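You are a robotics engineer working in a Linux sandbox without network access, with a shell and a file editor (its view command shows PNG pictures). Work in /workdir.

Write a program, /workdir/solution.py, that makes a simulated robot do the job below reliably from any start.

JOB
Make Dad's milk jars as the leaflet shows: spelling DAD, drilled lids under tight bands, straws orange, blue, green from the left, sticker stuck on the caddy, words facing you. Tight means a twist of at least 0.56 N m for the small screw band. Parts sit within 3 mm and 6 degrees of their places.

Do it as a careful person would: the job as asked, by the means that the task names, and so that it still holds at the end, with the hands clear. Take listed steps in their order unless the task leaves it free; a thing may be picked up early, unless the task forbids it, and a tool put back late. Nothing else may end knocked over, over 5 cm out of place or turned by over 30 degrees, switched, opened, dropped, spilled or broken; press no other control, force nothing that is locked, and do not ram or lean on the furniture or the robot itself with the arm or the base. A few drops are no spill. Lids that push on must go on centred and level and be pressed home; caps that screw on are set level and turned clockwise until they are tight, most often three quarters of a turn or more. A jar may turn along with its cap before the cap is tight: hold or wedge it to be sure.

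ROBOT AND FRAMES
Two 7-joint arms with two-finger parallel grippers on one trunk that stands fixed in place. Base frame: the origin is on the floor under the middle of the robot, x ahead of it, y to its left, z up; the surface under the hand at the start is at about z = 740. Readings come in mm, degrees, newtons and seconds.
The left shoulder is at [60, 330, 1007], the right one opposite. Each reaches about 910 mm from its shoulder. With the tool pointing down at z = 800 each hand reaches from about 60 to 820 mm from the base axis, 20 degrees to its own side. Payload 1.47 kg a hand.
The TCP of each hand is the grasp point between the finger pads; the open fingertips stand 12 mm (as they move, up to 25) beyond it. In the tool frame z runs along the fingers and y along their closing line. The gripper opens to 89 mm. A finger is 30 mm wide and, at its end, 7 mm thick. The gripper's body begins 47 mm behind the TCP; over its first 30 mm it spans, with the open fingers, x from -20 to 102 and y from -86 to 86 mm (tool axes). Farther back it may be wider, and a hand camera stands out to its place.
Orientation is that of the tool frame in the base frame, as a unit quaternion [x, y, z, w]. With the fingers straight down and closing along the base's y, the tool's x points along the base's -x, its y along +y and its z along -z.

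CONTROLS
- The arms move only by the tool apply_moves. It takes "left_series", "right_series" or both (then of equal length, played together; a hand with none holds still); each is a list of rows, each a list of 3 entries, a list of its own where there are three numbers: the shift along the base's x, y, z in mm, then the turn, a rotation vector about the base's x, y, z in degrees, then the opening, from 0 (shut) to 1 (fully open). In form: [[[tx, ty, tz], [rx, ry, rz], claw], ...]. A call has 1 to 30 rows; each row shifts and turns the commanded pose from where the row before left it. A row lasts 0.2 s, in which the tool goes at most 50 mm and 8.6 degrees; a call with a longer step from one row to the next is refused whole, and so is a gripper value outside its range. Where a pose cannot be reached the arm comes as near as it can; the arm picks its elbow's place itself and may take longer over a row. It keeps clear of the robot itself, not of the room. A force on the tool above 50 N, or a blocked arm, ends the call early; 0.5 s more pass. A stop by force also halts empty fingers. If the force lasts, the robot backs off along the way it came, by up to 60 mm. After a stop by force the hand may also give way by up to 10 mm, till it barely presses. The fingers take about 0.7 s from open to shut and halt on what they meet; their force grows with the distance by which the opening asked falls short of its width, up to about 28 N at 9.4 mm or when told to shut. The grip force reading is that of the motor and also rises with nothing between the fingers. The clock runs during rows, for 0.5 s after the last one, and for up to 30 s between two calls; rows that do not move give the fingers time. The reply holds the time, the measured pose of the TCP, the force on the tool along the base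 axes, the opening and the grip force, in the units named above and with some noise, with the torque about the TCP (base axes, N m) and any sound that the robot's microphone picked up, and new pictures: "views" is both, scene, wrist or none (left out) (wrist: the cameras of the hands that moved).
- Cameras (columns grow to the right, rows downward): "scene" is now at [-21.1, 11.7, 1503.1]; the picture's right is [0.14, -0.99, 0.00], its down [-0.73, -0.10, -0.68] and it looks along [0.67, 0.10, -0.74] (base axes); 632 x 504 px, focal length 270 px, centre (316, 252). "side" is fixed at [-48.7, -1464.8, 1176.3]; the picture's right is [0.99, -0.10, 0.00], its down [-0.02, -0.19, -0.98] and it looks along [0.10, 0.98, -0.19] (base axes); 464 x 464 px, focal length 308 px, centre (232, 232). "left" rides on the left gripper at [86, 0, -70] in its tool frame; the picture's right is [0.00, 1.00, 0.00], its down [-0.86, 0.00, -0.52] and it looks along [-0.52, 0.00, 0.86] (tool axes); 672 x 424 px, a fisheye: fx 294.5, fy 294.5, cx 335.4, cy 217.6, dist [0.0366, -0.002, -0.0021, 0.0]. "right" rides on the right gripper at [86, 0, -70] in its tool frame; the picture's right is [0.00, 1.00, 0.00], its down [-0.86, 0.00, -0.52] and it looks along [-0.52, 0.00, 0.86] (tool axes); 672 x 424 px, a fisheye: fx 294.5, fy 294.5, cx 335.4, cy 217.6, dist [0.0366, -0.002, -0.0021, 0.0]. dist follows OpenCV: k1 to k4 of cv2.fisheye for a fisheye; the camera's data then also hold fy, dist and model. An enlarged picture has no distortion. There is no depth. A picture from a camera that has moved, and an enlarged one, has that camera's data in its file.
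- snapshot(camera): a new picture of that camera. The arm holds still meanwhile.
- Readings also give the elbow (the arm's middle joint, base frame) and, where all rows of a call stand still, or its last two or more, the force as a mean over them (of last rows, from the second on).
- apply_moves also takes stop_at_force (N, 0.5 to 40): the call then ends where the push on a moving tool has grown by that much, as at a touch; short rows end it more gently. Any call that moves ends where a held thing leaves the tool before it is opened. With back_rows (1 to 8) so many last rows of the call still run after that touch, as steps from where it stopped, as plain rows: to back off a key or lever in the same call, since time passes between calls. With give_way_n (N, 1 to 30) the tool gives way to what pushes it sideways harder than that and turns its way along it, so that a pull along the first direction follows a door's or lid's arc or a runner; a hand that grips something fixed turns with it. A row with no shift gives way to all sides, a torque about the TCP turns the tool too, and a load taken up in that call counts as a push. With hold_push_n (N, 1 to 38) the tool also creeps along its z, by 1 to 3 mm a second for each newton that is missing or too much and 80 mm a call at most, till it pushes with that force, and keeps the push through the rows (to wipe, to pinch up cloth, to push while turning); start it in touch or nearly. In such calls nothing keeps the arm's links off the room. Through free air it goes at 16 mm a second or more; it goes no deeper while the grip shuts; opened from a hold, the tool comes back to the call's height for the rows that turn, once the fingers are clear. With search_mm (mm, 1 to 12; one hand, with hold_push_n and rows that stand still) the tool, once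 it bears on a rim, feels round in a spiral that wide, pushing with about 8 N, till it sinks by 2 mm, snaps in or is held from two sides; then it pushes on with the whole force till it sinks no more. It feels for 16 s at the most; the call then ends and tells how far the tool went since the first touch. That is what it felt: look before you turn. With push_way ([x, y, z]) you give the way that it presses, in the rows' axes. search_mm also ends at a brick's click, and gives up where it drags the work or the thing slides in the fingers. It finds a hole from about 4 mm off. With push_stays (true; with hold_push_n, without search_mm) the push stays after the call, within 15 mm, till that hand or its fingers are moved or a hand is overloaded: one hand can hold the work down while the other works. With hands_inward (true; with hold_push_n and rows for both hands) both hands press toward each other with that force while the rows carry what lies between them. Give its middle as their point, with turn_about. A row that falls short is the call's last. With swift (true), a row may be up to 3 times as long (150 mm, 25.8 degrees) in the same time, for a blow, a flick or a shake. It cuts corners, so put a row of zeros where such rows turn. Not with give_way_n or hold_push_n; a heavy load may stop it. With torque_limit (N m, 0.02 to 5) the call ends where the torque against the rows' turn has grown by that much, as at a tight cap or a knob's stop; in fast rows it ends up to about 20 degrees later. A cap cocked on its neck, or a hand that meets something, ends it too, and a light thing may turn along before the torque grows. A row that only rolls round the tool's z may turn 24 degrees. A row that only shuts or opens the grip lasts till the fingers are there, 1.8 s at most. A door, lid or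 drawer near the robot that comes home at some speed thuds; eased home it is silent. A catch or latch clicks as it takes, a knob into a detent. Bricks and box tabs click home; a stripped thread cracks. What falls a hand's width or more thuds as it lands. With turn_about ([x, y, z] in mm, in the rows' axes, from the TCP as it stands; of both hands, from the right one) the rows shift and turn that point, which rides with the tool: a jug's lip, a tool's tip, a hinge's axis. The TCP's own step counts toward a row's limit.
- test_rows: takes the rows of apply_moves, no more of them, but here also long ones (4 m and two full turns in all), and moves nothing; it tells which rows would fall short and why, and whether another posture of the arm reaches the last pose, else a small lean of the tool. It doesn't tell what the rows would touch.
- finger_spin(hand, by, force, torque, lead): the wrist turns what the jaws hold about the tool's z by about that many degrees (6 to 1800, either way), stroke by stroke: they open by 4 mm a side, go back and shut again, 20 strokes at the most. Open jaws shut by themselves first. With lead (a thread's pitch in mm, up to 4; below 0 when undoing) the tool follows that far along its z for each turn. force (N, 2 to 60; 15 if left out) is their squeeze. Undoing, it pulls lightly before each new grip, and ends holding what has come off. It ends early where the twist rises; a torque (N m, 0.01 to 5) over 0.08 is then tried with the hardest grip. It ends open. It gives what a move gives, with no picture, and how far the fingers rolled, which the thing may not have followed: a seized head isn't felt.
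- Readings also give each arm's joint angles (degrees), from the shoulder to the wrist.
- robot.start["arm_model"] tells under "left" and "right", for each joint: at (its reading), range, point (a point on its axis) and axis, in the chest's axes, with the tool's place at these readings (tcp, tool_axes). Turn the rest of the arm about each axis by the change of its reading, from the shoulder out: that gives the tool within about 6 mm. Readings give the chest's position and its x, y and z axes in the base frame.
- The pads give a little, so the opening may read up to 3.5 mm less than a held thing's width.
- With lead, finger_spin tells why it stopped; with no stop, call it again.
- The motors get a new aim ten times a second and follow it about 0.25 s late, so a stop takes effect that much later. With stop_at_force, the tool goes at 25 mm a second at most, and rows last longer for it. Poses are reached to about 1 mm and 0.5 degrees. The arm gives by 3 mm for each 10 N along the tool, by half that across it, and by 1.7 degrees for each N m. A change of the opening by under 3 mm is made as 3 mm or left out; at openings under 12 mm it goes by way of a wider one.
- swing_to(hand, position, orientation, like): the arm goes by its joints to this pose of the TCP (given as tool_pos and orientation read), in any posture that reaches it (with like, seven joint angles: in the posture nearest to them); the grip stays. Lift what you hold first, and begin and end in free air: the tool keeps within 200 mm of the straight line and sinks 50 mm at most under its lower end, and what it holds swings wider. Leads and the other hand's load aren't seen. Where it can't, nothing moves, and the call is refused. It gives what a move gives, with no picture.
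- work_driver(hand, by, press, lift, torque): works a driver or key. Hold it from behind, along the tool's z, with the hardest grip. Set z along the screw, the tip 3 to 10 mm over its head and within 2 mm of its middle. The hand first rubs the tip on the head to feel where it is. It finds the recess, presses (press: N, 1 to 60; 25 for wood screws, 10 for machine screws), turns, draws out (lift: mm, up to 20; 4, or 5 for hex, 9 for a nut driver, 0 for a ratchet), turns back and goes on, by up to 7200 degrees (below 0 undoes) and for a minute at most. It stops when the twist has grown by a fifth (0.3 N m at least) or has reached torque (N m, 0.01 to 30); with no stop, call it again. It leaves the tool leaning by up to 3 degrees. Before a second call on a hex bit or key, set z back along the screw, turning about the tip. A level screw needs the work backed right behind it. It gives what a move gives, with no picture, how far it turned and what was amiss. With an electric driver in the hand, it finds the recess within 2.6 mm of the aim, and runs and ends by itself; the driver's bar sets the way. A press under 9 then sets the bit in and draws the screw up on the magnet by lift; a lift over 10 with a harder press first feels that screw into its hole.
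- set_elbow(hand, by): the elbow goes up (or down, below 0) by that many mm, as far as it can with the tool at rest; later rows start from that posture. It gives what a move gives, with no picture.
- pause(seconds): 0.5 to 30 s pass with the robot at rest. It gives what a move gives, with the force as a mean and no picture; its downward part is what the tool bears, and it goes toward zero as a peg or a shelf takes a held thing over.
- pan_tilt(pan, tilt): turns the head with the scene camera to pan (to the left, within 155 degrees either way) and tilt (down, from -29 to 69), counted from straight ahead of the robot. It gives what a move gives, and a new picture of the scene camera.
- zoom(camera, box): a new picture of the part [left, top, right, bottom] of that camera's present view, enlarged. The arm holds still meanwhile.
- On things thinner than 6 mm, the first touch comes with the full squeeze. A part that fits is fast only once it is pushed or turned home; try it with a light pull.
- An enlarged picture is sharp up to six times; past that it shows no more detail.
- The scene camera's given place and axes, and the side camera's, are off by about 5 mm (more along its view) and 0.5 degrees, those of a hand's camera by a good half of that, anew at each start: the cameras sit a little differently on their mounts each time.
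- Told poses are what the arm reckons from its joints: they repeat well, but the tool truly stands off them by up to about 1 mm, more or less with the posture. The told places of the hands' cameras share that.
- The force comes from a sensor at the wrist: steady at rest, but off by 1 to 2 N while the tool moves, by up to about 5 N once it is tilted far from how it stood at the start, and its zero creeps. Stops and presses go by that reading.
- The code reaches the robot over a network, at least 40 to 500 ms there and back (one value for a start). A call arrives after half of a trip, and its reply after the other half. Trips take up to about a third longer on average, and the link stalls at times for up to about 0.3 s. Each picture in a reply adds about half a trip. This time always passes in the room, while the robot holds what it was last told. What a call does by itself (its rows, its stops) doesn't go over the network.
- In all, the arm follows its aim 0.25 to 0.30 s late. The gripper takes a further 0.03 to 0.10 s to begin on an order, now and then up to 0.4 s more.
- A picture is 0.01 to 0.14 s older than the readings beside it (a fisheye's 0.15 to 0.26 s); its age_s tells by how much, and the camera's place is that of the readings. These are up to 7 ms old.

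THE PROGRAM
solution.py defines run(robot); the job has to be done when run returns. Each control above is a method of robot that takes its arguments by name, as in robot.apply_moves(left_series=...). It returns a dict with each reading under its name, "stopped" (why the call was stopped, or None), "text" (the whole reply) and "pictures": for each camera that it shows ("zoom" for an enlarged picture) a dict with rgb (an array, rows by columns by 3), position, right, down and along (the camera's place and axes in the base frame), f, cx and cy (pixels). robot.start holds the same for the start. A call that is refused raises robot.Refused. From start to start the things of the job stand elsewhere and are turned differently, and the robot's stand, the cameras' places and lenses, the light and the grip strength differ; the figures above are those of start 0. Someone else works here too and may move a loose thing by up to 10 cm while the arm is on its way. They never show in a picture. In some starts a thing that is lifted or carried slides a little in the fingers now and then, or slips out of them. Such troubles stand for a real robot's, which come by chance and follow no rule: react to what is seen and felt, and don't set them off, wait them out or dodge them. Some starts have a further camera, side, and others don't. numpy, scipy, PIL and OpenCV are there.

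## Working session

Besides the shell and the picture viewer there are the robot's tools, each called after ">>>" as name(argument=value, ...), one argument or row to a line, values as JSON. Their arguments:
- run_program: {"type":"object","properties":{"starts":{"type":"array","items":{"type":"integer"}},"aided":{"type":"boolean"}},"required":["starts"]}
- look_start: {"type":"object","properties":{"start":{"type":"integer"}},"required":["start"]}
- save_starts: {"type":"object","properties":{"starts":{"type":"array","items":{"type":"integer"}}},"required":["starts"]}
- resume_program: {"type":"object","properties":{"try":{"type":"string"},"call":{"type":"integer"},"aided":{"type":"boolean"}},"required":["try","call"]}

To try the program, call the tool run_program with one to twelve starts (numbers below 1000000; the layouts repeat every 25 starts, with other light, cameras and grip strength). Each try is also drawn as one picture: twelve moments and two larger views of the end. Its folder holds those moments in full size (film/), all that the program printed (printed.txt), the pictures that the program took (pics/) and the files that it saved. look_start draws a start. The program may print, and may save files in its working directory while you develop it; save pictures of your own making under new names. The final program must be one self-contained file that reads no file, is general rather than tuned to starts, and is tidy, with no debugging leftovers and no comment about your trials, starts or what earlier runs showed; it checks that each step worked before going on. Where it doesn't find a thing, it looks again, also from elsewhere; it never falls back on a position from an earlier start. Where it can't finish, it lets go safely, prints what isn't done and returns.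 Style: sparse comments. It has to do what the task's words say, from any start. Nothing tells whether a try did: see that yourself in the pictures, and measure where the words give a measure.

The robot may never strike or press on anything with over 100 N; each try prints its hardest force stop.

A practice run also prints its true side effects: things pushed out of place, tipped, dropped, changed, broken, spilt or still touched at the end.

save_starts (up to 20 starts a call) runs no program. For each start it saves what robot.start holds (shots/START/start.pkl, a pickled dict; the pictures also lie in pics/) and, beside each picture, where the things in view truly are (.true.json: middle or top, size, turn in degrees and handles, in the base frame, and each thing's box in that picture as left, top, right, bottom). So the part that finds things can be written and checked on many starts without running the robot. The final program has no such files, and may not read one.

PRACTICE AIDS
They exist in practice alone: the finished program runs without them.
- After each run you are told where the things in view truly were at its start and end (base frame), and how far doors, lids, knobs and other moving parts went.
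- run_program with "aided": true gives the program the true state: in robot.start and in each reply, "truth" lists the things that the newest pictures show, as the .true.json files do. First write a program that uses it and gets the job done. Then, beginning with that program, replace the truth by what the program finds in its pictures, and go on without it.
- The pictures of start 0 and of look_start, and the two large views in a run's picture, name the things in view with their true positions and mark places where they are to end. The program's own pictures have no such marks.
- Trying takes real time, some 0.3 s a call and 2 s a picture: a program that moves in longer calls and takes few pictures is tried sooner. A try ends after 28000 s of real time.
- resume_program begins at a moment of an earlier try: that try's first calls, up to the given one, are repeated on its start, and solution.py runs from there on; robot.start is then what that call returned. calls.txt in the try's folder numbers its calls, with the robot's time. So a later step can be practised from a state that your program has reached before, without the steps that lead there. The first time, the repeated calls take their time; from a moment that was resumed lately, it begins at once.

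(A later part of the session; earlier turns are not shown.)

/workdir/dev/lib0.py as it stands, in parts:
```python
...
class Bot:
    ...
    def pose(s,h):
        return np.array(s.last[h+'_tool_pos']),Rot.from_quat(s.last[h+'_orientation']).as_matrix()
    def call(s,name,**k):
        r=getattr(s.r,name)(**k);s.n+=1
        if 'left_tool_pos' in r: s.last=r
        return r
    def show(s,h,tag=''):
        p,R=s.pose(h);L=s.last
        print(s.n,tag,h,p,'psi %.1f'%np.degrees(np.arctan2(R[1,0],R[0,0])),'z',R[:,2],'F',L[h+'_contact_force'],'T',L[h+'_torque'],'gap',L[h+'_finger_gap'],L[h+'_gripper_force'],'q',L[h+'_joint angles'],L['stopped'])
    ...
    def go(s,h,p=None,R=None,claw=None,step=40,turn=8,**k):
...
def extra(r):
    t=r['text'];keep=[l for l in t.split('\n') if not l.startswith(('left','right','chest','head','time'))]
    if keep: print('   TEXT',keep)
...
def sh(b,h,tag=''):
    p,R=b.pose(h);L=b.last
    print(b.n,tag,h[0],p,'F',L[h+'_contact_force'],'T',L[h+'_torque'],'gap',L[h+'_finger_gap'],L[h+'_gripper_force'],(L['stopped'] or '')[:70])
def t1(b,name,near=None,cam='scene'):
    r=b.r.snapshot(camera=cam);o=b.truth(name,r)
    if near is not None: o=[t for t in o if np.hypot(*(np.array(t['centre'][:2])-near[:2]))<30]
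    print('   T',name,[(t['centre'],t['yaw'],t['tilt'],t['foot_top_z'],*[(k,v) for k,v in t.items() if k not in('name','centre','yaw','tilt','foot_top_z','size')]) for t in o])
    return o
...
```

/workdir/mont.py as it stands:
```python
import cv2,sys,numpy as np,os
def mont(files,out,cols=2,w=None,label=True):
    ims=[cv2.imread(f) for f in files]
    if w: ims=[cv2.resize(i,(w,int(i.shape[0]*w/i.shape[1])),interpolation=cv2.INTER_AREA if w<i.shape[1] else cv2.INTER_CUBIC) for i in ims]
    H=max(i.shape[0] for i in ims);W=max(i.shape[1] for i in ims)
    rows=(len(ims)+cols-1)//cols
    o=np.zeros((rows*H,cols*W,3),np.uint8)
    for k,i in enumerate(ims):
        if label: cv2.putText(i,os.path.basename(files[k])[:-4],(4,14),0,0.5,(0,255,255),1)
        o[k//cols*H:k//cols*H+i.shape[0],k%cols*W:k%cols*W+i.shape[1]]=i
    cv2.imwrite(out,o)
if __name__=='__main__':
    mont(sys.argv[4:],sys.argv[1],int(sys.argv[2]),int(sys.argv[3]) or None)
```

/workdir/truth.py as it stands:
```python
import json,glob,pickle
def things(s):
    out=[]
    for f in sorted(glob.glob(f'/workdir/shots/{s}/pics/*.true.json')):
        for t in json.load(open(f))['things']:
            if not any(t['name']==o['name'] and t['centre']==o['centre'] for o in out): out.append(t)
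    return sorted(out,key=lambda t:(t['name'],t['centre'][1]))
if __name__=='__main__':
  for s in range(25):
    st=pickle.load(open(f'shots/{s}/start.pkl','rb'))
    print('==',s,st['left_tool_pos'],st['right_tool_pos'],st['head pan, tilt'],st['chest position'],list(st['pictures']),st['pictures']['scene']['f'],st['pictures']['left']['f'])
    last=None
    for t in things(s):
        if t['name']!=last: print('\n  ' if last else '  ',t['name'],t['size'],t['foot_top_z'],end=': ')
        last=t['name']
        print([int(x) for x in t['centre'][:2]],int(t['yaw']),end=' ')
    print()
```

View /workdir/start0/pics/000_scene.png

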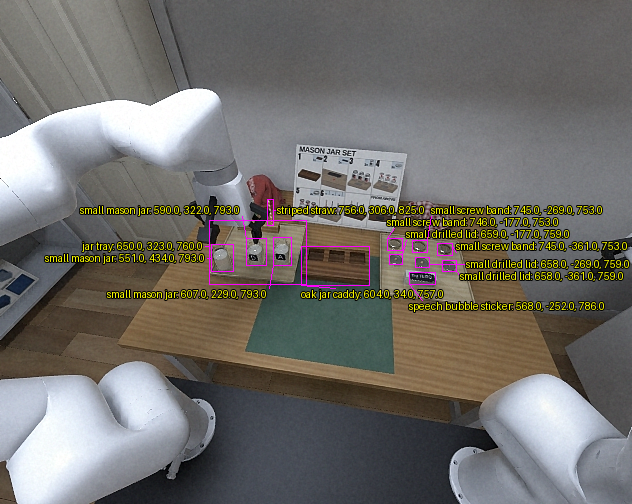

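```bash
cd /workdir; python3 truth.py | head -120; ls runs/015_start0 runs/015_start0/pics | head -60; tail -8 runs/015_start0/calls.txt; cat runs/015_start0/printed.txt
```

```text
== 0 [387.3, 253.1, 1085.0] [399.1, -542.4, 1078.5] [8.2, 47.4] [0.2, 0.0, 1007.0] ['scene', 'right', 'left', 'side'] 270.2 294.5
   jar tray [300.0, 290.0, 40.0] [740.0, 780.0]: [650, 323] -89 
   oak jar caddy [230.0, 132.0, 34.0] [740.0, 774.0]: [604, 34] -88 
   small drilled lid [47.0, 47.0, 3.0] [758.0, 761.0]: [658, -361] -90 [658, -269] -90 [659, -177] -90 
   small mason jar [54.0, 54.0, 95.0] [746.0, 841.0]: [607, 229] -89 [590, 322] -89 [551, 434] 120 
   small screw band [51.0, 51.0, 14.0] [746.0, 760.0]: [745, -361] -90 [745, -269] -90 [746, -177] -90 
   speech bubble sticker [84.0, 38.0, 0.0] [786.0, 787.0]: [568, -252] -90 
   striped straw [7.0, 7.0, 150.0] [750.0, 900.0]: [756, 306] -89 [754, 366] -89 [753, 426] -89 
== 1 [470.5, 310.0, 1043.0] [388.8, -558.3, 1070.8] [3.8, 35.8] [0.0, 0.1, 1007.2] ['scene', 'right', 'left', 'side'] 242.3 294.5
   jar tray [300.0, 290.0, 40.0] [740.0, 780.0]: [644, 296] -91 
   oak jar caddy [230.0, 132.0, 34.0] [740.0, 774.0]: [609, -6] 13 
   small drilled lid [47.0, 47.0, 3.0] [758.0, 761.0]: [660, -369] -90 [660, -277] -90 [660, -185] -90 
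   small mason jar [54.0, 54.0, 95.0] [746.0, 841.0]: [598, 204] -91 [584, 297] -91 [550, 382] 22 
   small screw band [51.0, 51.0, 14.0] [746.0, 760.0]: [747, -369] -90 [747, -277] -90 [747, -185] -90 
   speech bubble sticker [84.0, 38.0, 0.0] [786.0, 787.0]: [570, -260] -90 
   striped straw [7.0, 7.0, 150.0] [750.0, 900.0]: [749, 274] -91 [750, 334] -91 [751, 394] -91 
== 2 [359.3, 292.2, 1098.5] [450.6, -108.4, 1055.9] [3.2, 49.6] [0.1, -0.2, 1006.9] ['scene', 'right', 'left', 'side'] 279.0 294.5
   lid tray [300.0, 290.0, 46.0] [740.0, 786.0]: [643, -267] -91 
   oak jar caddy [230.0, 132.0, 34.0] [740.0, 774.0]: [538, 27] -147 
   small drilled lid [47.0, 47.0, 3.0] [758.0, 761.0]: [646, -356] -91 [648, -264] -91 [650, -172] -91 
   small mason jar [54.0, 54.0, 95.0] [746.0, 841.0]: [607, 234] -87 [587, 326] -87 [607, 412] -85 
   small screw band [51.0, 51.0, 14.0] [746.0, 760.0]: [733, -358] -91 [735, -266] -91 [737, -174] -91 
   speech bubble sticker [84.0, 38.0, 0.0] [786.0, 787.0]: [558, -246] -91 
   striped straw [7.0, 7.0, 150.0] [750.0, 900.0]: [753, 315] -87 [750, 375] -87 [746, 435] -87 
== 3 [401.6, 229.5, 1071.8] [453.9, -90.5, 998.9] [0.9, 50.1] [0.2, 0.0, 1007.1] ['scene', 'right', 'left', 'side'] 237.3 294.5
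   jar tray [300.0, 290.0, 40.0] [740.0, 780.0]: [652, 323] -88 
   lid tray [300.0, 290.0, 46.0] [740.0, 786.0]: [655, -280] -90 
   oak jar caddy [230.0, 132.0, 34.0] [740.0, 774.0]: [576, 13] 32 
   small drilled lid [47.0, 47.0, 3.0] [758.0, 761.0]: [660, -369] -90 [660, -277] -90 [660, -185] -90 
   small mason jar [54.0, 54.0, 95.0] [746.0, 841.0]: [609, 228] -88 [591, 321] -88 [599, 414] -88 
   small screw band [51.0, 51.0, 14.0] [746.0, 760.0]: [747, -369] -90 [747, -277] -90 [747, -185] -90 
   speech bubble sticker [84.0, 38.0, 0.0] [786.0, 787.0]: [570, -260] -90 
   striped straw [7.0, 7.0, 150.0] [750.0, 900.0]: [757, 306] -88 [755, 366] -88 [753, 426] -88 
== 4 [388.0, 252.4, 1098.8] [511.3, -83.7, 1038.2] [5.3, 47.8] [-0.2, 0.1, 1007.1] ['scene', 'right', 'left', 'side'] 328.1 294.5
   lid tray [300.0, 290.0, 46.0] [740.0, 786.0]: [655, -280] -90 
   oak jar caddy [230.0, 132.0, 34.0] [740.0, 774.0]: [674, 55] -11 
   small drilled lid [47.0, 47.0, 3.0] [758.0, 761.0]: [660, -369] -90 [660, -277] -90 [660, -185] -90 
   small mason jar [54.0, 54.0, 95.0] [746.0, 841.0]: [612, 224] -90 [597, 317] -90 [563, 406] -134 
   small screw band [51.0, 51.0, 14.0] [746.0, 760.0]: [747, -369] -90 [747, -277] -90 [747, -185] -90 
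   speech bubble sticker [84.0, 38.0, 0.0] [786.0, 787.0]: [570, -260] -90 
   striped straw [7.0, 7.0, 150.0] [750.0, 900.0]: [762, 298] -90 [761, 358] -90 [761, 418] -90 
== 5 [417.2, 199.9, 1026.0] [481.4, -628.0, 1010.7] [4.5, 47.0] [0.0, -0.0, 1007.1] ['scene', 'right', 'left', 'side'] 298.2 294.5
   jar tray [300.0, 290.0, 40.0] [740.0, 780.0]: [648, 286] -92 
   oak jar caddy [230.0, 132.0, 34.0] [740.0, 774.0]: [620, -1] 14 
   small drilled lid [47.0, 47.0, 3.0] [758.0, 761.0]: [637, -376] -94 [644, -285] -94 [651, -193] -94 
   small mason jar [54.0, 54.0, 95.0] [746.0, 841.0]: [600, 194] -92 [588, 287] -92 [587, 395] 86 
   small screw band [51.0, 51.0, 14.0] [746.0, 760.0]: [724, -383] -94 [731, -291] -94 [737, -199] -94 
   speech bubble sticker [84.0, 38.0, 0.0] [786.0, 787.0]: [555, -262] -94 
   striped straw [7.0, 7.0, 150.0] [750.0, 900.0]: [753, 263] -92 [754, 323] -92 [756, 383] -92 
== 6 [400.0, 232.2, 1097.6] [417.7, -199.1, 1078.9] [-4.3, 47.2] [-0.0, -0.1, 1006.9] ['scene', 'right', 'left', 'side'] 294.3 294.5
   jar tray [300.0, 290.0, 40.0] [740.0, 780.0]: [655, 220] -90 
   lid tray [300.0, 290.0, 46.0] [740.0, 786.0]: [648, -383] -92 
   oak jar caddy [230.0, 132.0, 34.0] [740.0, 774.0]: [609, -78] -85 
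   small drilled lid [47.0, 47.0, 3.0] [758.0, 761.0]: [650, -472] -92 [653, -380] -92 [656, -289] -92 
   small mason jar [54.0, 54.0, 95.0] [746.0, 841.0]: [610, 127] -90 [595, 220] -90 [577, 322] 111 
   small screw band [51.0, 51.0, 14.0] [746.0, 760.0]: [737, -475] -92 [740, -383] -92 [743, -291] -92 
   speech bubble sticker [84.0, 38.0, 0.0] [786.0, 787.0]: [563, -361] -92 
   striped straw [7.0, 7.0, 150.0] [750.0, 900.0]: [760, 200] -90 [760, 260] -90 [760, 320] -90 
== 7 [392.8, 244.8, 1084.7] [393.5, -551.7, 1090.9] [-1.8, 53.2] [-0.0, 0.0, 1007.0] ['scene', 'right', 'left', 'side'] 278.3 294.5
   jar tray [300.0, 290.0, 40.0] [740.0, 780.0]: [651, 307] -92 
   oak jar caddy [230.0, 132.0, 34.0] [740.0, 774.0]: [528, 10] 29 
   small drilled lid [47.0, 47.0, 3.0] [758.0, 761.0]: [660, -369] -90 [660, -277] -90 [660, -185] -90 
   small mason jar [54.0, 54.0, 95.0] [746.0, 841.0]: [602, 216] -92 [591, 309] -92 [547, 407] 123 
   small screw band [51.0, 51.0, 14.0] [746.0, 760.0]: [747, -369] -90 [747, -277] -90 [747, -185] -90 
   speech bubble sticker [84.0, 38.0, 0.0] [786.0, 787.0]: [570, -260] -90 
   striped straw [7.0, 7.0, 150.0] [750.0, 900.0]: [755, 283] -92 [757, 342] -92 [760, 402] -92 
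== 8 [358.4, 292.2, 1098.1] [457.7, -70.0, 1020.9] [3.0, 48.0] [-0.1, -0.0, 1006.9] ['scene', 'right', 'left', 'side'] 253.5 294.5
   lid tray [300.0, 290.0, 46.0] [740.0, 786.0]: [651, -283] -92 
   oak jar caddy [230.0, 132.0, 34.0] [740.0, 774.0]: [614, 29] 169 
   small drilled lid [47.0, 47.0, 3.0] [758.0, 761.0]: [654, -372] -92 [656, -280] -92 [659, -188] -92 
   small mason jar [54.0, 54.0, 95.0] [746.0, 841.0]: [605, 219] -86 [584, 311] -86 [588, 405] -86 
   small screw band [51.0, 51.0, 14.0] [746.0, 760.0]: [741, -375] -92 [743, -283] -92 [746, -191] -92 
   speech bubble sticker [84.0, 38.0, 0.0] [786.0, 787.0]: [566, -262] -92 
   striped straw [7.0, 7.0, 150.0] [750.0, 900.0]: [750, 302] -86 [746, 362] -86 [742, 422] -86 
== 9 [303.2, 648.5, 1065.2] [387.8, -51.1, 1078.4] [5.8, 51.6] [0.3, -0.0, 1007.0] ['scene', 'right', 'left', 'side'] 302.4 294.5
   oak jar caddy [230.0, 132.0, 34.0] [740.0, 774.0]: [603, 11] -6 
   small drilled lid [47.0, 47.0, 3.0] [758.0, 761.0]: [654, -377] -90 [654, -285] -90 [653, -193] -90 
   small mason jar [54.0, 54.0, 95.0] [746.0, 841.0]: [603, 236] -92 [591, 330] -92 [592, 445] 9 
   small screw band [51.0, 51.0, 14.0] [746.0, 760.0]: [741, -377] -90 [741, -285] -90 [740, -193] -90 
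   speech bubble sticker [84.0, 38.0, 0.0] [786.0, 787.0]: [563, -270] -90 
   striped straw [7.0, 7.0, 150.0] [750.0, 900.0]: [755, 304] -92 [757, 364] -92 [760, 424] -92 
== 10 [415.9, 334.6, 1059.4] [459.2, -57.0, 991.8] [5.4, 48.5] [0.0, -0.1, 1006.9] ['scene', 'right', 'left', 'side'] 278.4 294.5
   jar tray [300.0, 290.0, 40.0] [740.0, 780.0]: [652, 360] -91 
   lid tray [300.0, 290.0, 46.0] [740.0, 786.0]: [655, -230] -90 
   oak jar caddy [230.0, 132.0, 34.0] [740.0, 774.0]: [579, 67] 25 
   small drilled lid [47.0, 47.0, 3.0] [758.0, 761.0]: [660, -319] -90 [660, -227] -90 [660, -135] -90 
   small mason jar [54.0, 54.0, 95.0] [746.0, 841.0]: [604, 268] -91 [592, 362] -91 [584, 454] 79 
   small screw band [51.0, 51.0, 14.0] [746.0, 760.0]: [747, -319] -90 [747, -227] -90 [747, -135] -90 
   speech bubble sticker [84.0, 38.0, 0.0] [786.0, 787.0]: [570, -210] -90 
   striped straw [7.0, 7.0, 150.0] [750.0, 900.0]: [756, 338] -91 [758, 398] -91 [759, 458] -91 
== 11 [428.0, 318.9, 1027.4] [388.4, -47.9, 1049.5] [4.9, 49.8] [0.0, 0.0, 1006.8] ['scene', 'right', 'left', 'side'] 283.1 294.5
   jar tray [300.0, 290.0, 40.0] [740.0, 780.0]: [655, 320] -90 
   oak jar caddy [230.0, 132.0, 34.0] [740.0, 774.0]: [559, 34] -169 
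   small drilled lid [47.0, 47.0, 3.0] [758.0, 761.0]: [661, -363] -90 [662, -271] -90 [662, -179] -90 
   small mason jar [54.0, 54.0, 95.0] [746.0, 841.0]: [610, 227] -90 [595, 320] -90 [572, 497] -1 
   small screw band [51.0, 51.0, 14.0] [746.0, 760.0]: [748, -363] -90 [749, -271] -90 [749, -179] -90 
   speech bubble sticker [84.0, 38.0, 0.0] [786.0, 787.0]: [571, -254] -90 
   striped straw [7.0, 7.0, 150.0] [750.0, 900.0]: [760, 300] -90 [760, 360] -90 [760, 420] -90 
== 12 [418.6, 197.5, 1072.6] [441.9, -138.4, 1048.1] [0.0, 49.9] [0.0, -0.1, 1007.0] ['scene', 'right', 'left', 'side'] 315.5 294.5
   jar tray [300.0, 290.0, 40.0] [740.0, 780.0]: [655, 220] -90 
   lid tray [300.0, 290.0, 46.0] [740.0, 786.0]: [650, -385] -89 
   oak jar caddy [230.0, 132.0, 34.0] [740.0, 774.0]: [633, -71] -138 
   small drilled lid [47.0, 47.0, 3.0] [758.0, 761.0]: [657, -474] -89 [655, -382] -89 [653, -290] -89 
   small mason jar [54.0, 54.0, 95.0] [746.0, 841.0]: [610, 127] -90 [595, 220] -90 [569, 292] 3 
   small screw band [51.0, 51.0, 14.0] [746.0, 760.0]: [744, -472] -89 [742, -380] -89 [740, -288] -89 
   speech bubble sticker [84.0, 38.0, 0.0] [786.0, 787.0]: [565, -368] -89 
   striped straw [7.0, 7.0, 150.0] [750.0, 900.0]: [760, 200] -90 [760, 260] -90 [760, 320] -90 
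== 13 [378.9, 265.5, 1098.6] [435.6, -156.5, 1064.3] [2.4, 44.4] [0.1, 0.0, 1006.9] ['scene', 'right', 'left', 'side'] 326.3 294.5
   lid tray [300.0, 290.0, 46.0] [740.0, 786.0]: [649, -292] -89 
   oak jar caddy [230.0, 132.0, 34.0] [740.0, 774.0]: [670, 10] 178 
   small drilled lid [47.0, 47.0, 3.0] [758.0, 761.0]: [655, -381] -89 [654, -289] -89 [653, -197] -89 
   small mason jar [54.0, 54.0, 95.0] [746.0, 841.0]: [588, 208] -95 [581, 302] -95 [556, 415] 5 
   small screw band [51.0, 51.0, 14.0] [746.0, 760.0]: [742, -380] -89 [741, -288] -89 [740, -196] -89 
   speech bubble sticker [84.0, 38.0, 0.0] [786.0, 787.0]: [564, -274] -89 
   striped straw [7.0, 7.0, 150.0] [750.0, 900.0]: [744, 268] -95 [749, 328] -95 [754, 387] -95 
== 14 [464.8, 310.9, 1013.9] [489.5, -616.5, 997.5] [3.9, 42.4] [0.0, -0.0, 1007.2] ['scene', 'right', 'left', 'side'] 325.8 294.5
   jar tray [300.0, 290.0, 40.0] [740.0, 780.0]: [642, 317] -95 
   lid tray [300.0, 290.0, 46.0] [740.0, 786.0]: [655, -280] -90 
   oak jar caddy [230.0, 132.0, 34.0] [740.0, 774.0]: [606, 5] -93 
   small drilled lid [47.0, 47.0, 3.0] [758.0, 761.0]: [660, -369] -90 [660, -277] -90 [660, -185] -90 
runs/015_start0:
calls.txt
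film
film.png
pics
printed.txt
solution.py

runs/015_start0/pics:
281_right.json
281_right.png
282_side.json
282_side.png
288_right.json
288_right.png
290_right.json
290_right.png
293_right.json
293_right.png
294_scene.json
294_scene.png
295_zoom.json
295_zoom.png
297_right.json
297_right.png
299_right.json
299_right.png
301_right.json
301_right.png
303_right.json
303_right.png
305_right.json
305_right.png
307_right.json
307_right.png
309_right.json
309_right.png
311_right.json
311_right.png
313_right.json
313_right.png
314_scene.json
314_scene.png
315_zoom.json
315_zoom.png
316_scene.json
316_scene.png
317_scene.json
317_scene.png
268 320.5 s apply_moves
269 320.6 s snapshot
270 322.0 s apply_moves
271 322.1 s snapshot
272 322.3 s snapshot
273 322.5 s zoom
274 322.7 s snapshot
275 322.9 s snapshot
   T band [([466.0, 95.0, 858.0], -90.0, 1, [851.0, 865.0])]
5  r [465.3  94.3 867.4] F [-0.3, -0.1, 0.5] T [0.02, -0.05, -0.01] gap 51.2 27.8 stopped in row 1 (right hand): the force on the tool changed by as muc
   T band [([466.0, 95.0, 848.0], -90.0, 0, [841.0, 855.0])]
6  r [465.8  93.8 867. ] F [-1.4, 1.1, 5.3] T [0.04, -0.01, -0.01] gap 51.2 28.0 
   TEXT ['the right tool went since the first touch: [0.3, -0.7, -0.4]']
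   T band [([466.0, 95.0, 848.0], -89.0, 0, [841.0, 855.0])]
8  r [465.3  93.5 866.6] F [-1.6, 0.4, 6.1] T [-0.09, 0.03, 0.04] gap 51.2 27.6 
   T band [([466.0, 95.0, 847.0], -111.0, 0, [840.0, 855.0])]
9  r [465.3  93.4 866.5] F [-1.0, 1.0, 4.1] T [-0.05, -0.09, 0.04] gap 51.2 27.9 
   T band [([467.0, 94.0, 847.0], -134.0, 0, [840.0, 855.0])]
10  r [464.8  93.8 865.9] F [-1.2, 1.9, 4.0] T [-0.02, 0.03, 0.04] gap 51.2 27.6 
   T band [([467.0, 94.0, 847.0], -156.0, 0, [840.0, 854.0])]
11  r [464.5  94.  865.7] F [-0.5, 2.6, 3.6] T [0.02, -0.04, 0.04] gap 51.2 27.8 
   T band [([466.0, 94.0, 847.0], -179.0, 0, [840.0, 854.0])]
12  r [464.8  94.2 865.4] F [-2.2, 1.5, 4.7] T [-0.02, 0.07, 0.03] gap 51.2 27.7 
   T band [([467.0, 94.0, 847.0], 159.0, 1, [839.0, 854.0])]
13  r [464.7  94.6 865.2] F [-0.9, 2.3, 6.1] T [0.03, 0.09, 0.04] gap 51.2 27.5 
   T band [([466.0, 94.0, 846.0], 136.0, 1, [839.0, 854.0])]
14  r [465.1  94.6 864.9] F [-0.3, 3.0, 3.8] T [0.06, 0.02, 0.04] gap 51.2 28.0 
   T band [([466.0, 93.0, 846.0], 113.0, 1, [838.0, 854.0])]
15  r [465.2  94.8 864.8] F [0.3, 3.2, 3.6] T [0.09, 0.14, 0.05] gap 51.2 28.1 
   T band [([466.0, 93.0, 846.0], 91.0, 1, [838.0, 853.0])]
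16  r [465.3  94.9 864.5] F [-0.1, 2.7, 4.2] T [0.09, 0.13, 0.04] gap 51.2 27.5 
   T band [([466.0, 94.0, 845.0], 69.0, 1, [838.0, 853.0])]
   T mason [([466.0, -53.0, 799.0], -90.0, 0, [752.0, 847.0]), ([466.0, 22.0, 799.0], -91.0, 0, [752.0, 847.0]), ([466.0, 94.0, 800.0], -92.0, 1, [752.0, 848.0])]
   T caddy [([440.0, 21.0, 757.0], -90.0, 0, [740.0, 774.0])]Exception ignored on flushing sys.stdout:
BrokenPipeError: [Errno 32] Broken pipe
```

```bash
cd /workdir; cat > dev/e7.py <<'E'
def run(robot):
    b=Bot(robot);h='right';b.claw[h]=0;py=95
    b.show(h)
    r=b.call('finger_spin',hand=h,by=360,force=25,torque=.75,lead=4);print(r['text']);b.show(h)
    t1(b,'band',[466,py],h);t1(b,'mason');t1(b,'caddy')
    b.cmd[h]=b.pose(h)
    b.go(h,claw=0);sh(b,h)
    for k in range(5):
        r=b.call('apply_moves',right_series=[[[0,0,0],[0,0,-1],0]]*3,torque_limit=.9);sh(b,h);extra(r);t1(b,'band',[466,py],h);t1(b,'mason');t1(b,'caddy')
        if r['stopped']: break
E
cat dev/lib0.py dev/e7.py > solution.py
```

```text
(no output)
```

>>> resume_program(
  try="015_start0",
  call=275,
  aided=true,
)

```text
start 0: the program ran to its end; ended at 370 s after 25 calls; force stops 0; side effects: sip band0 is still touched; picture: runs/016_start0/film.png
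truly, at the start (base frame, mm): oak jar caddy middle [604.0, 34.0, 757.0], turned -88.0 degrees; small mason jar middle [590.0, 322.0, 793.0], turned -89.0 degrees; small drilled lid middle [659.0, -177.0, 759.0], turned -90.0 degrees; striped straw middle [756.0, 306.0, 825.0], turned -89.0 degrees; small mason jar middle [607.0, 229.0, 793.0], turned -89.0 degrees; small drilled lid middle [658.0, -269.0, 759.0], turned -90.0 degrees; striped straw middle [753.0, 426.0, 825.0], turned -89.0 degrees; small mason jar middle [551.0, 434.0, 793.0], turned 120.0 degrees; small drilled lid middle [658.0, -361.0, 759.0], turned -90.0 degrees; striped straw middle [754.0, 366.0, 825.0], turned -89.0 degrees; speech bubble sticker middle [568.0, -252.0, 786.0], turned -90.0 degrees; small screw band middle [746.0, -177.0, 753.0], turned -90.0 degrees; small screw band middle [745.0, -361.0, 753.0], turned -90.0 degrees; small screw band middle [745.0, -269.0, 753.0], turned -90.0 degrees; jar tray middle [650.0, 323.0, 760.0], turned -89.0 degrees
truly, at the end (base frame, mm): oak jar caddy middle [395.0, 62.0, 757.0], turned -136.0 degrees; small mason jar middle [360.0, -9.0, 799.0], turned -135.0 degrees; small drilled lid middle [466.0, 95.0, 847.0], turned -142.0 degrees; striped straw middle [756.0, 306.0, 825.0], turned -89.0 degrees; small mason jar middle [414.0, 43.0, 799.0], turned -136.0 degrees; small drilled lid middle [415.0, 43.0, 847.0], turned -136.0 degrees; striped straw middle [753.0, 426.0, 825.0], turned -89.0 degrees; small mason jar middle [466.0, 95.0, 799.0], turned -142.0 degrees; small drilled lid middle [360.0, -9.0, 847.0], turned -136.0 degrees; striped straw middle [754.0, 366.0, 825.0], turned -89.0 degrees; speech bubble sticker middle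 [371.0, 87.0, 774.0], turned -134.0 degrees; small screw band middle [466.0, 95.0, 843.0], turned -150.0 degrees; small screw band middle [746.0, -363.0, 753.0], turned -90.0 degrees; small screw band middle [747.0, -271.0, 753.0], turned -90.0 degrees; jar tray middle [650.0, 323.0, 760.0], turned -89.0 degrees; lid tray middle [655.0, -274.0, 763.0], turned -90.0 degrees
okes: 4
stopped: the twist at the wrist rose to the torque asked for
1  right [463.9  95.1 863.2] psi 18.8 z [-0.   -0.01 -1.  ] F [0.1, 0.1, 0.2] T [-0.01, 0.02, -0.01] gap 64.8 0.2 q [44.9, 28.6, 1.9, 95.6, -1.4, 56.4, 28.5] the twist at the wrist rose to the torque asked for
   T band [([466.0, 95.0, 843.0], -148.0, 0, [836.0, 850.0])]
   T mason [([360.0, -9.0, 799.0], -135.0, 0, [752.0, 847.0]), ([414.0, 43.0, 799.0], -136.0, 0, [752.0, 847.0]), ([466.0, 95.0, 799.0], -141.0, 0, [752.0, 847.0])]
   T caddy [([395.0, 62.0, 757.0], -136.0, 0, [740.0, 774.0])]
2  r [463.9  95.  863.3] F [0.2, -0.1, 0.4] T [0.0, 0.04, -0.01] gap 50.8 27.8 
3  r [463.8  95.2 863.3] F [0.6, -0.5, 0.2] T [-0.04, 0.0, 0.88] gap 50.8 27.0 
   T band [([466.0, 95.0, 843.0], -149.0, 0, [836.0, 850.0])]
   T mason [([360.0, -9.0, 799.0], -135.0, 0, [752.0, 847.0]), ([414.0, 43.0, 799.0], -136.0, 0, [752.0, 847.0]), ([466.0, 95.0, 799.0], -142.0, 0, [752.0, 847.0])]
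   T caddy [([395.0, 62.0, 757.0], -136.0, 0, [740.0, 774.0])]
4  r [463.6  95.2 863.2] F [0.2, -0.2, 0.4] T [-0.03, 0.02, 0.68] gap 51.2 28.3 
   T band [([466.0, 95.0, 843.0], -149.0, 0, [836.0, 850.0])]
   T mason [([360.0, -9.0, 799.0], -135.0, 0, [752.0, 847.0]), ([414.0, 43.0, 799.0], -136.0, 0, [752.0, 847.0]), ([466.0, 95.0, 799.0], -142.0, 0, [752.0, 847.0])]
   T caddy [([395.0, 62.0, 757.0], -136.0, 0, [740.0, 774.0])]
5  r [463.5  95.2 863.2] F [0.0, 0.2, 0.3] T [0.0, 0.05, 0.59] gap 51.2 27.7 
   T band [([466.0, 95.0, 843.0], -149.0, 0, [836.0, 850.0])]
   T mason [([360.0, -9.0, 799.0], -135.0, 0, [752.0, 847.0]), ([414.0, 43.0, 799.0], -136.0, 0, [752.0, 847.0]), ([466.0, 95.0, 799.0], -142.0, 0, [752.0, 847.0])]
   T caddy [([395.0, 62.0, 757.0], -136.0, 0, [740.0, 774.0])]
6  r [463.4  95.3 863.2] F [0.4, 0.2, 0.4] T [-0.02, 0.08, 0.55] gap 51.2 28.5 
   T band [([466.0, 95.0, 843.0], -150.0, 0, [836.0, 850.0])]
   T mason [([360.0, -9.0, 799.0], -135.0, 0, [752.0, 847.0]), ([414.0, 43.0, 799.0], -136.0, 0, [752.0, 847.0]), ([466.0, 95.0, 799.0], -142.0, 0, [752.0, 847.0])]
   T caddy [([395.0, 62.0, 757.0], -136.0, 0, [740.0, 774.0])]
7  r [463.4  95.4 863.1] F [0.5, 1.7, -0.2] T [-0.03, -0.01, 0.43] gap 51.2 27.6 
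   T band [([466.0, 95.0, 843.0], -150.0, 0, [836.0, 850.0])]
   T mason [([360.0, -9.0, 799.0], -135.0, 0, [752.0, 847.0]), ([414.0, 43.0, 799.0], -136.0, 0, [752.0, 847.0]), ([466.0, 95.0, 799.0], -142.0, 0, [752.0, 847.0])]
   T caddy [([395.0, 62.0, 757.0], -136.0, 0, [740.0, 774.0])]
```

```bash
cd /workdir
head -30 runs/016_start0/printed.txt | cut -c1-300; python3 mont.py pics/m.png 4 480 $(for s in 1 2 3 4 5 6 7 8 9 10 11 12; do ls shots/$s/pics/*scene.png; done); ls runs/005_start0/pics runs/006_start0/pics | grep png | tr '\n' ' '
```

```text
0  right [465.5  94.7 864.4] psi -111.1 z [-0.  0. -1.] F [-0.1, 2.8, 4.1] T [0.09, 0.13, 0.03] gap 51.2 28.1 q [68.9, 30.9, -27.4, 95.9, 16.6, 57.0, 146.9] None
time: 358.4
left_tool_pos: [450.4, 348.5, 949.3]
left_orientation: [0.708, 0.706, -0.001, 0.002]
left_contact_force: [-1.0, 0.0, 0.2]
left_mean force: [-1.17, -0.08, 0.09]
left_torque: [0.01, -0.16, 0.0]
left_finger_gap: 74.0
left_gripper_force: 0.1
left_joint angles: [-35.2, -16.3, 30.3, 134.5, 9.6, 59.9, 79.1]
left_elbow: [44.1, 286.1, 1300.9]
right_tool_pos: [463.9, 95.1, 863.2]
right_orientation: [0.987, 0.163, -0.003, 0.005]
right_contact_force: [0.1, 0.1, 0.2]
right_mean force: [0.08, 0.01, 0.17]
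right_torque: [-0.01, 0.02, -0.01]
right_finger_gap: 64.8
right_gripper_force: 0.2
right_joint angles: [44.9, 28.6, 1.9, 95.6, -1.4, 56.4, 28.5]
right_elbow: [190.7, -197.0, 1239.1]
chest position: [0.2, 0.0, 1007.0]
chest axes: [[1.0, 0.0, 0.0], [0.0, 1.0, 0.0], [0.0, 0.0, 1.0]]
head pan, tilt: [8.2, 47.4]
fingers rolled: 229.0
strokes: 4
stopped: the twist at the wrist rose to the torque asked for
1  right [463.9  95.1 863.2] psi 18.8 z [-0.   -0.01 -1.  ] F [0.1, 0.1, 0.2] T [-0.01, 0.02, -0.01] gap 64.8 0.2 q [44.9, 28.6, 1.9, 95.6, -1.4, 56.4, 28.5] the twist at the wrist rose to the torque asked for
   T band [([466.0, 95.0, 843.0], -148.0, 0, [836.0, 850.0])]
   T mason [([360.0, -9.0, 799.0], -135.0, 0, [752.0, 847.0]), ([414.0, 43.0, 799.0], -136.0, 0, [752.0, 847.0]), ([466.0, 95.0, 799.0], -141.0, 0, [752.0, 847.0])]
   T caddy [([395.0, 62.0, 757.0], -136.0, 0, [740.0, 774.0])]
000_left.png 000_right.png 000_scene.png 000_side.png 002_right.png 003_zoom.png 006_right.png 007_zoom.png 011_right.png 012_zoom.png 013_zoom.png 015_right.png 017_zoom.png 018_right.png 020_side.png 021_zoom.png 023_left.png 024_zoom.png 025_zoom.png 026_zoom.png 000_left.png 000_right.png 000_scene.png 000_side.png 005_right.png 006_zoom.png 009_right.png 010_zoom.png 012_right.png 014_zoom.png 016_right.png 017_zoom.png 021_right.png 022_zoom.png 025_right.png 026_zoom.png 028_right.png 030_zoom.png 034_right.png 035_zoom.png 038_right.png 039_zoom.png 045_side.png 046_zoom.png 049_side.png 050_zoom.png 054_side.png 055_zoom.png 058_side.png 059_zoom.png 
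```

View /workdir/pics/m.png

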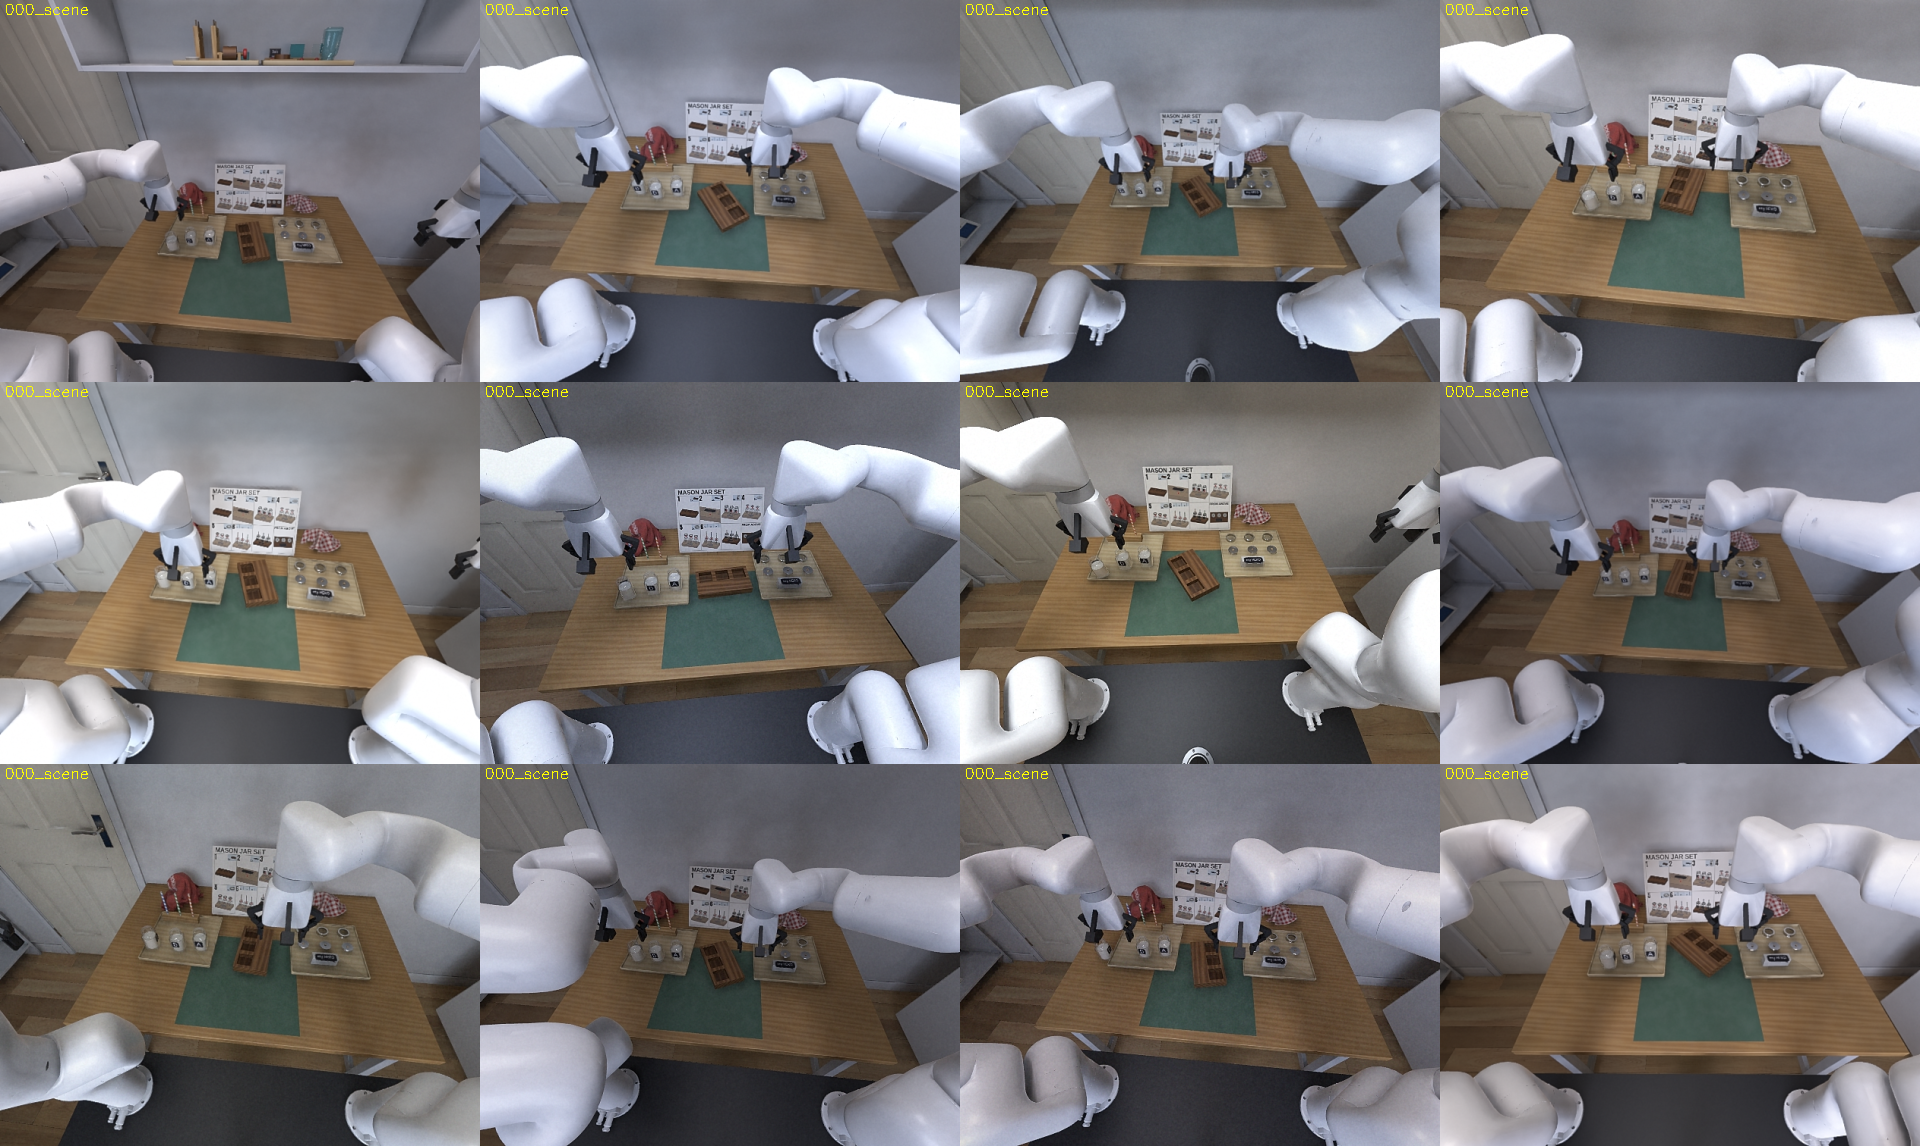

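```bash
cd /workdir; python3 mont.py pics/m.png 3 640 runs/005_start0/pics/{002_right,006_right,011_right,003_zoom,012_zoom,013_zoom,023_left,024_zoom,025_zoom}.png
```

```text
(no output)
```

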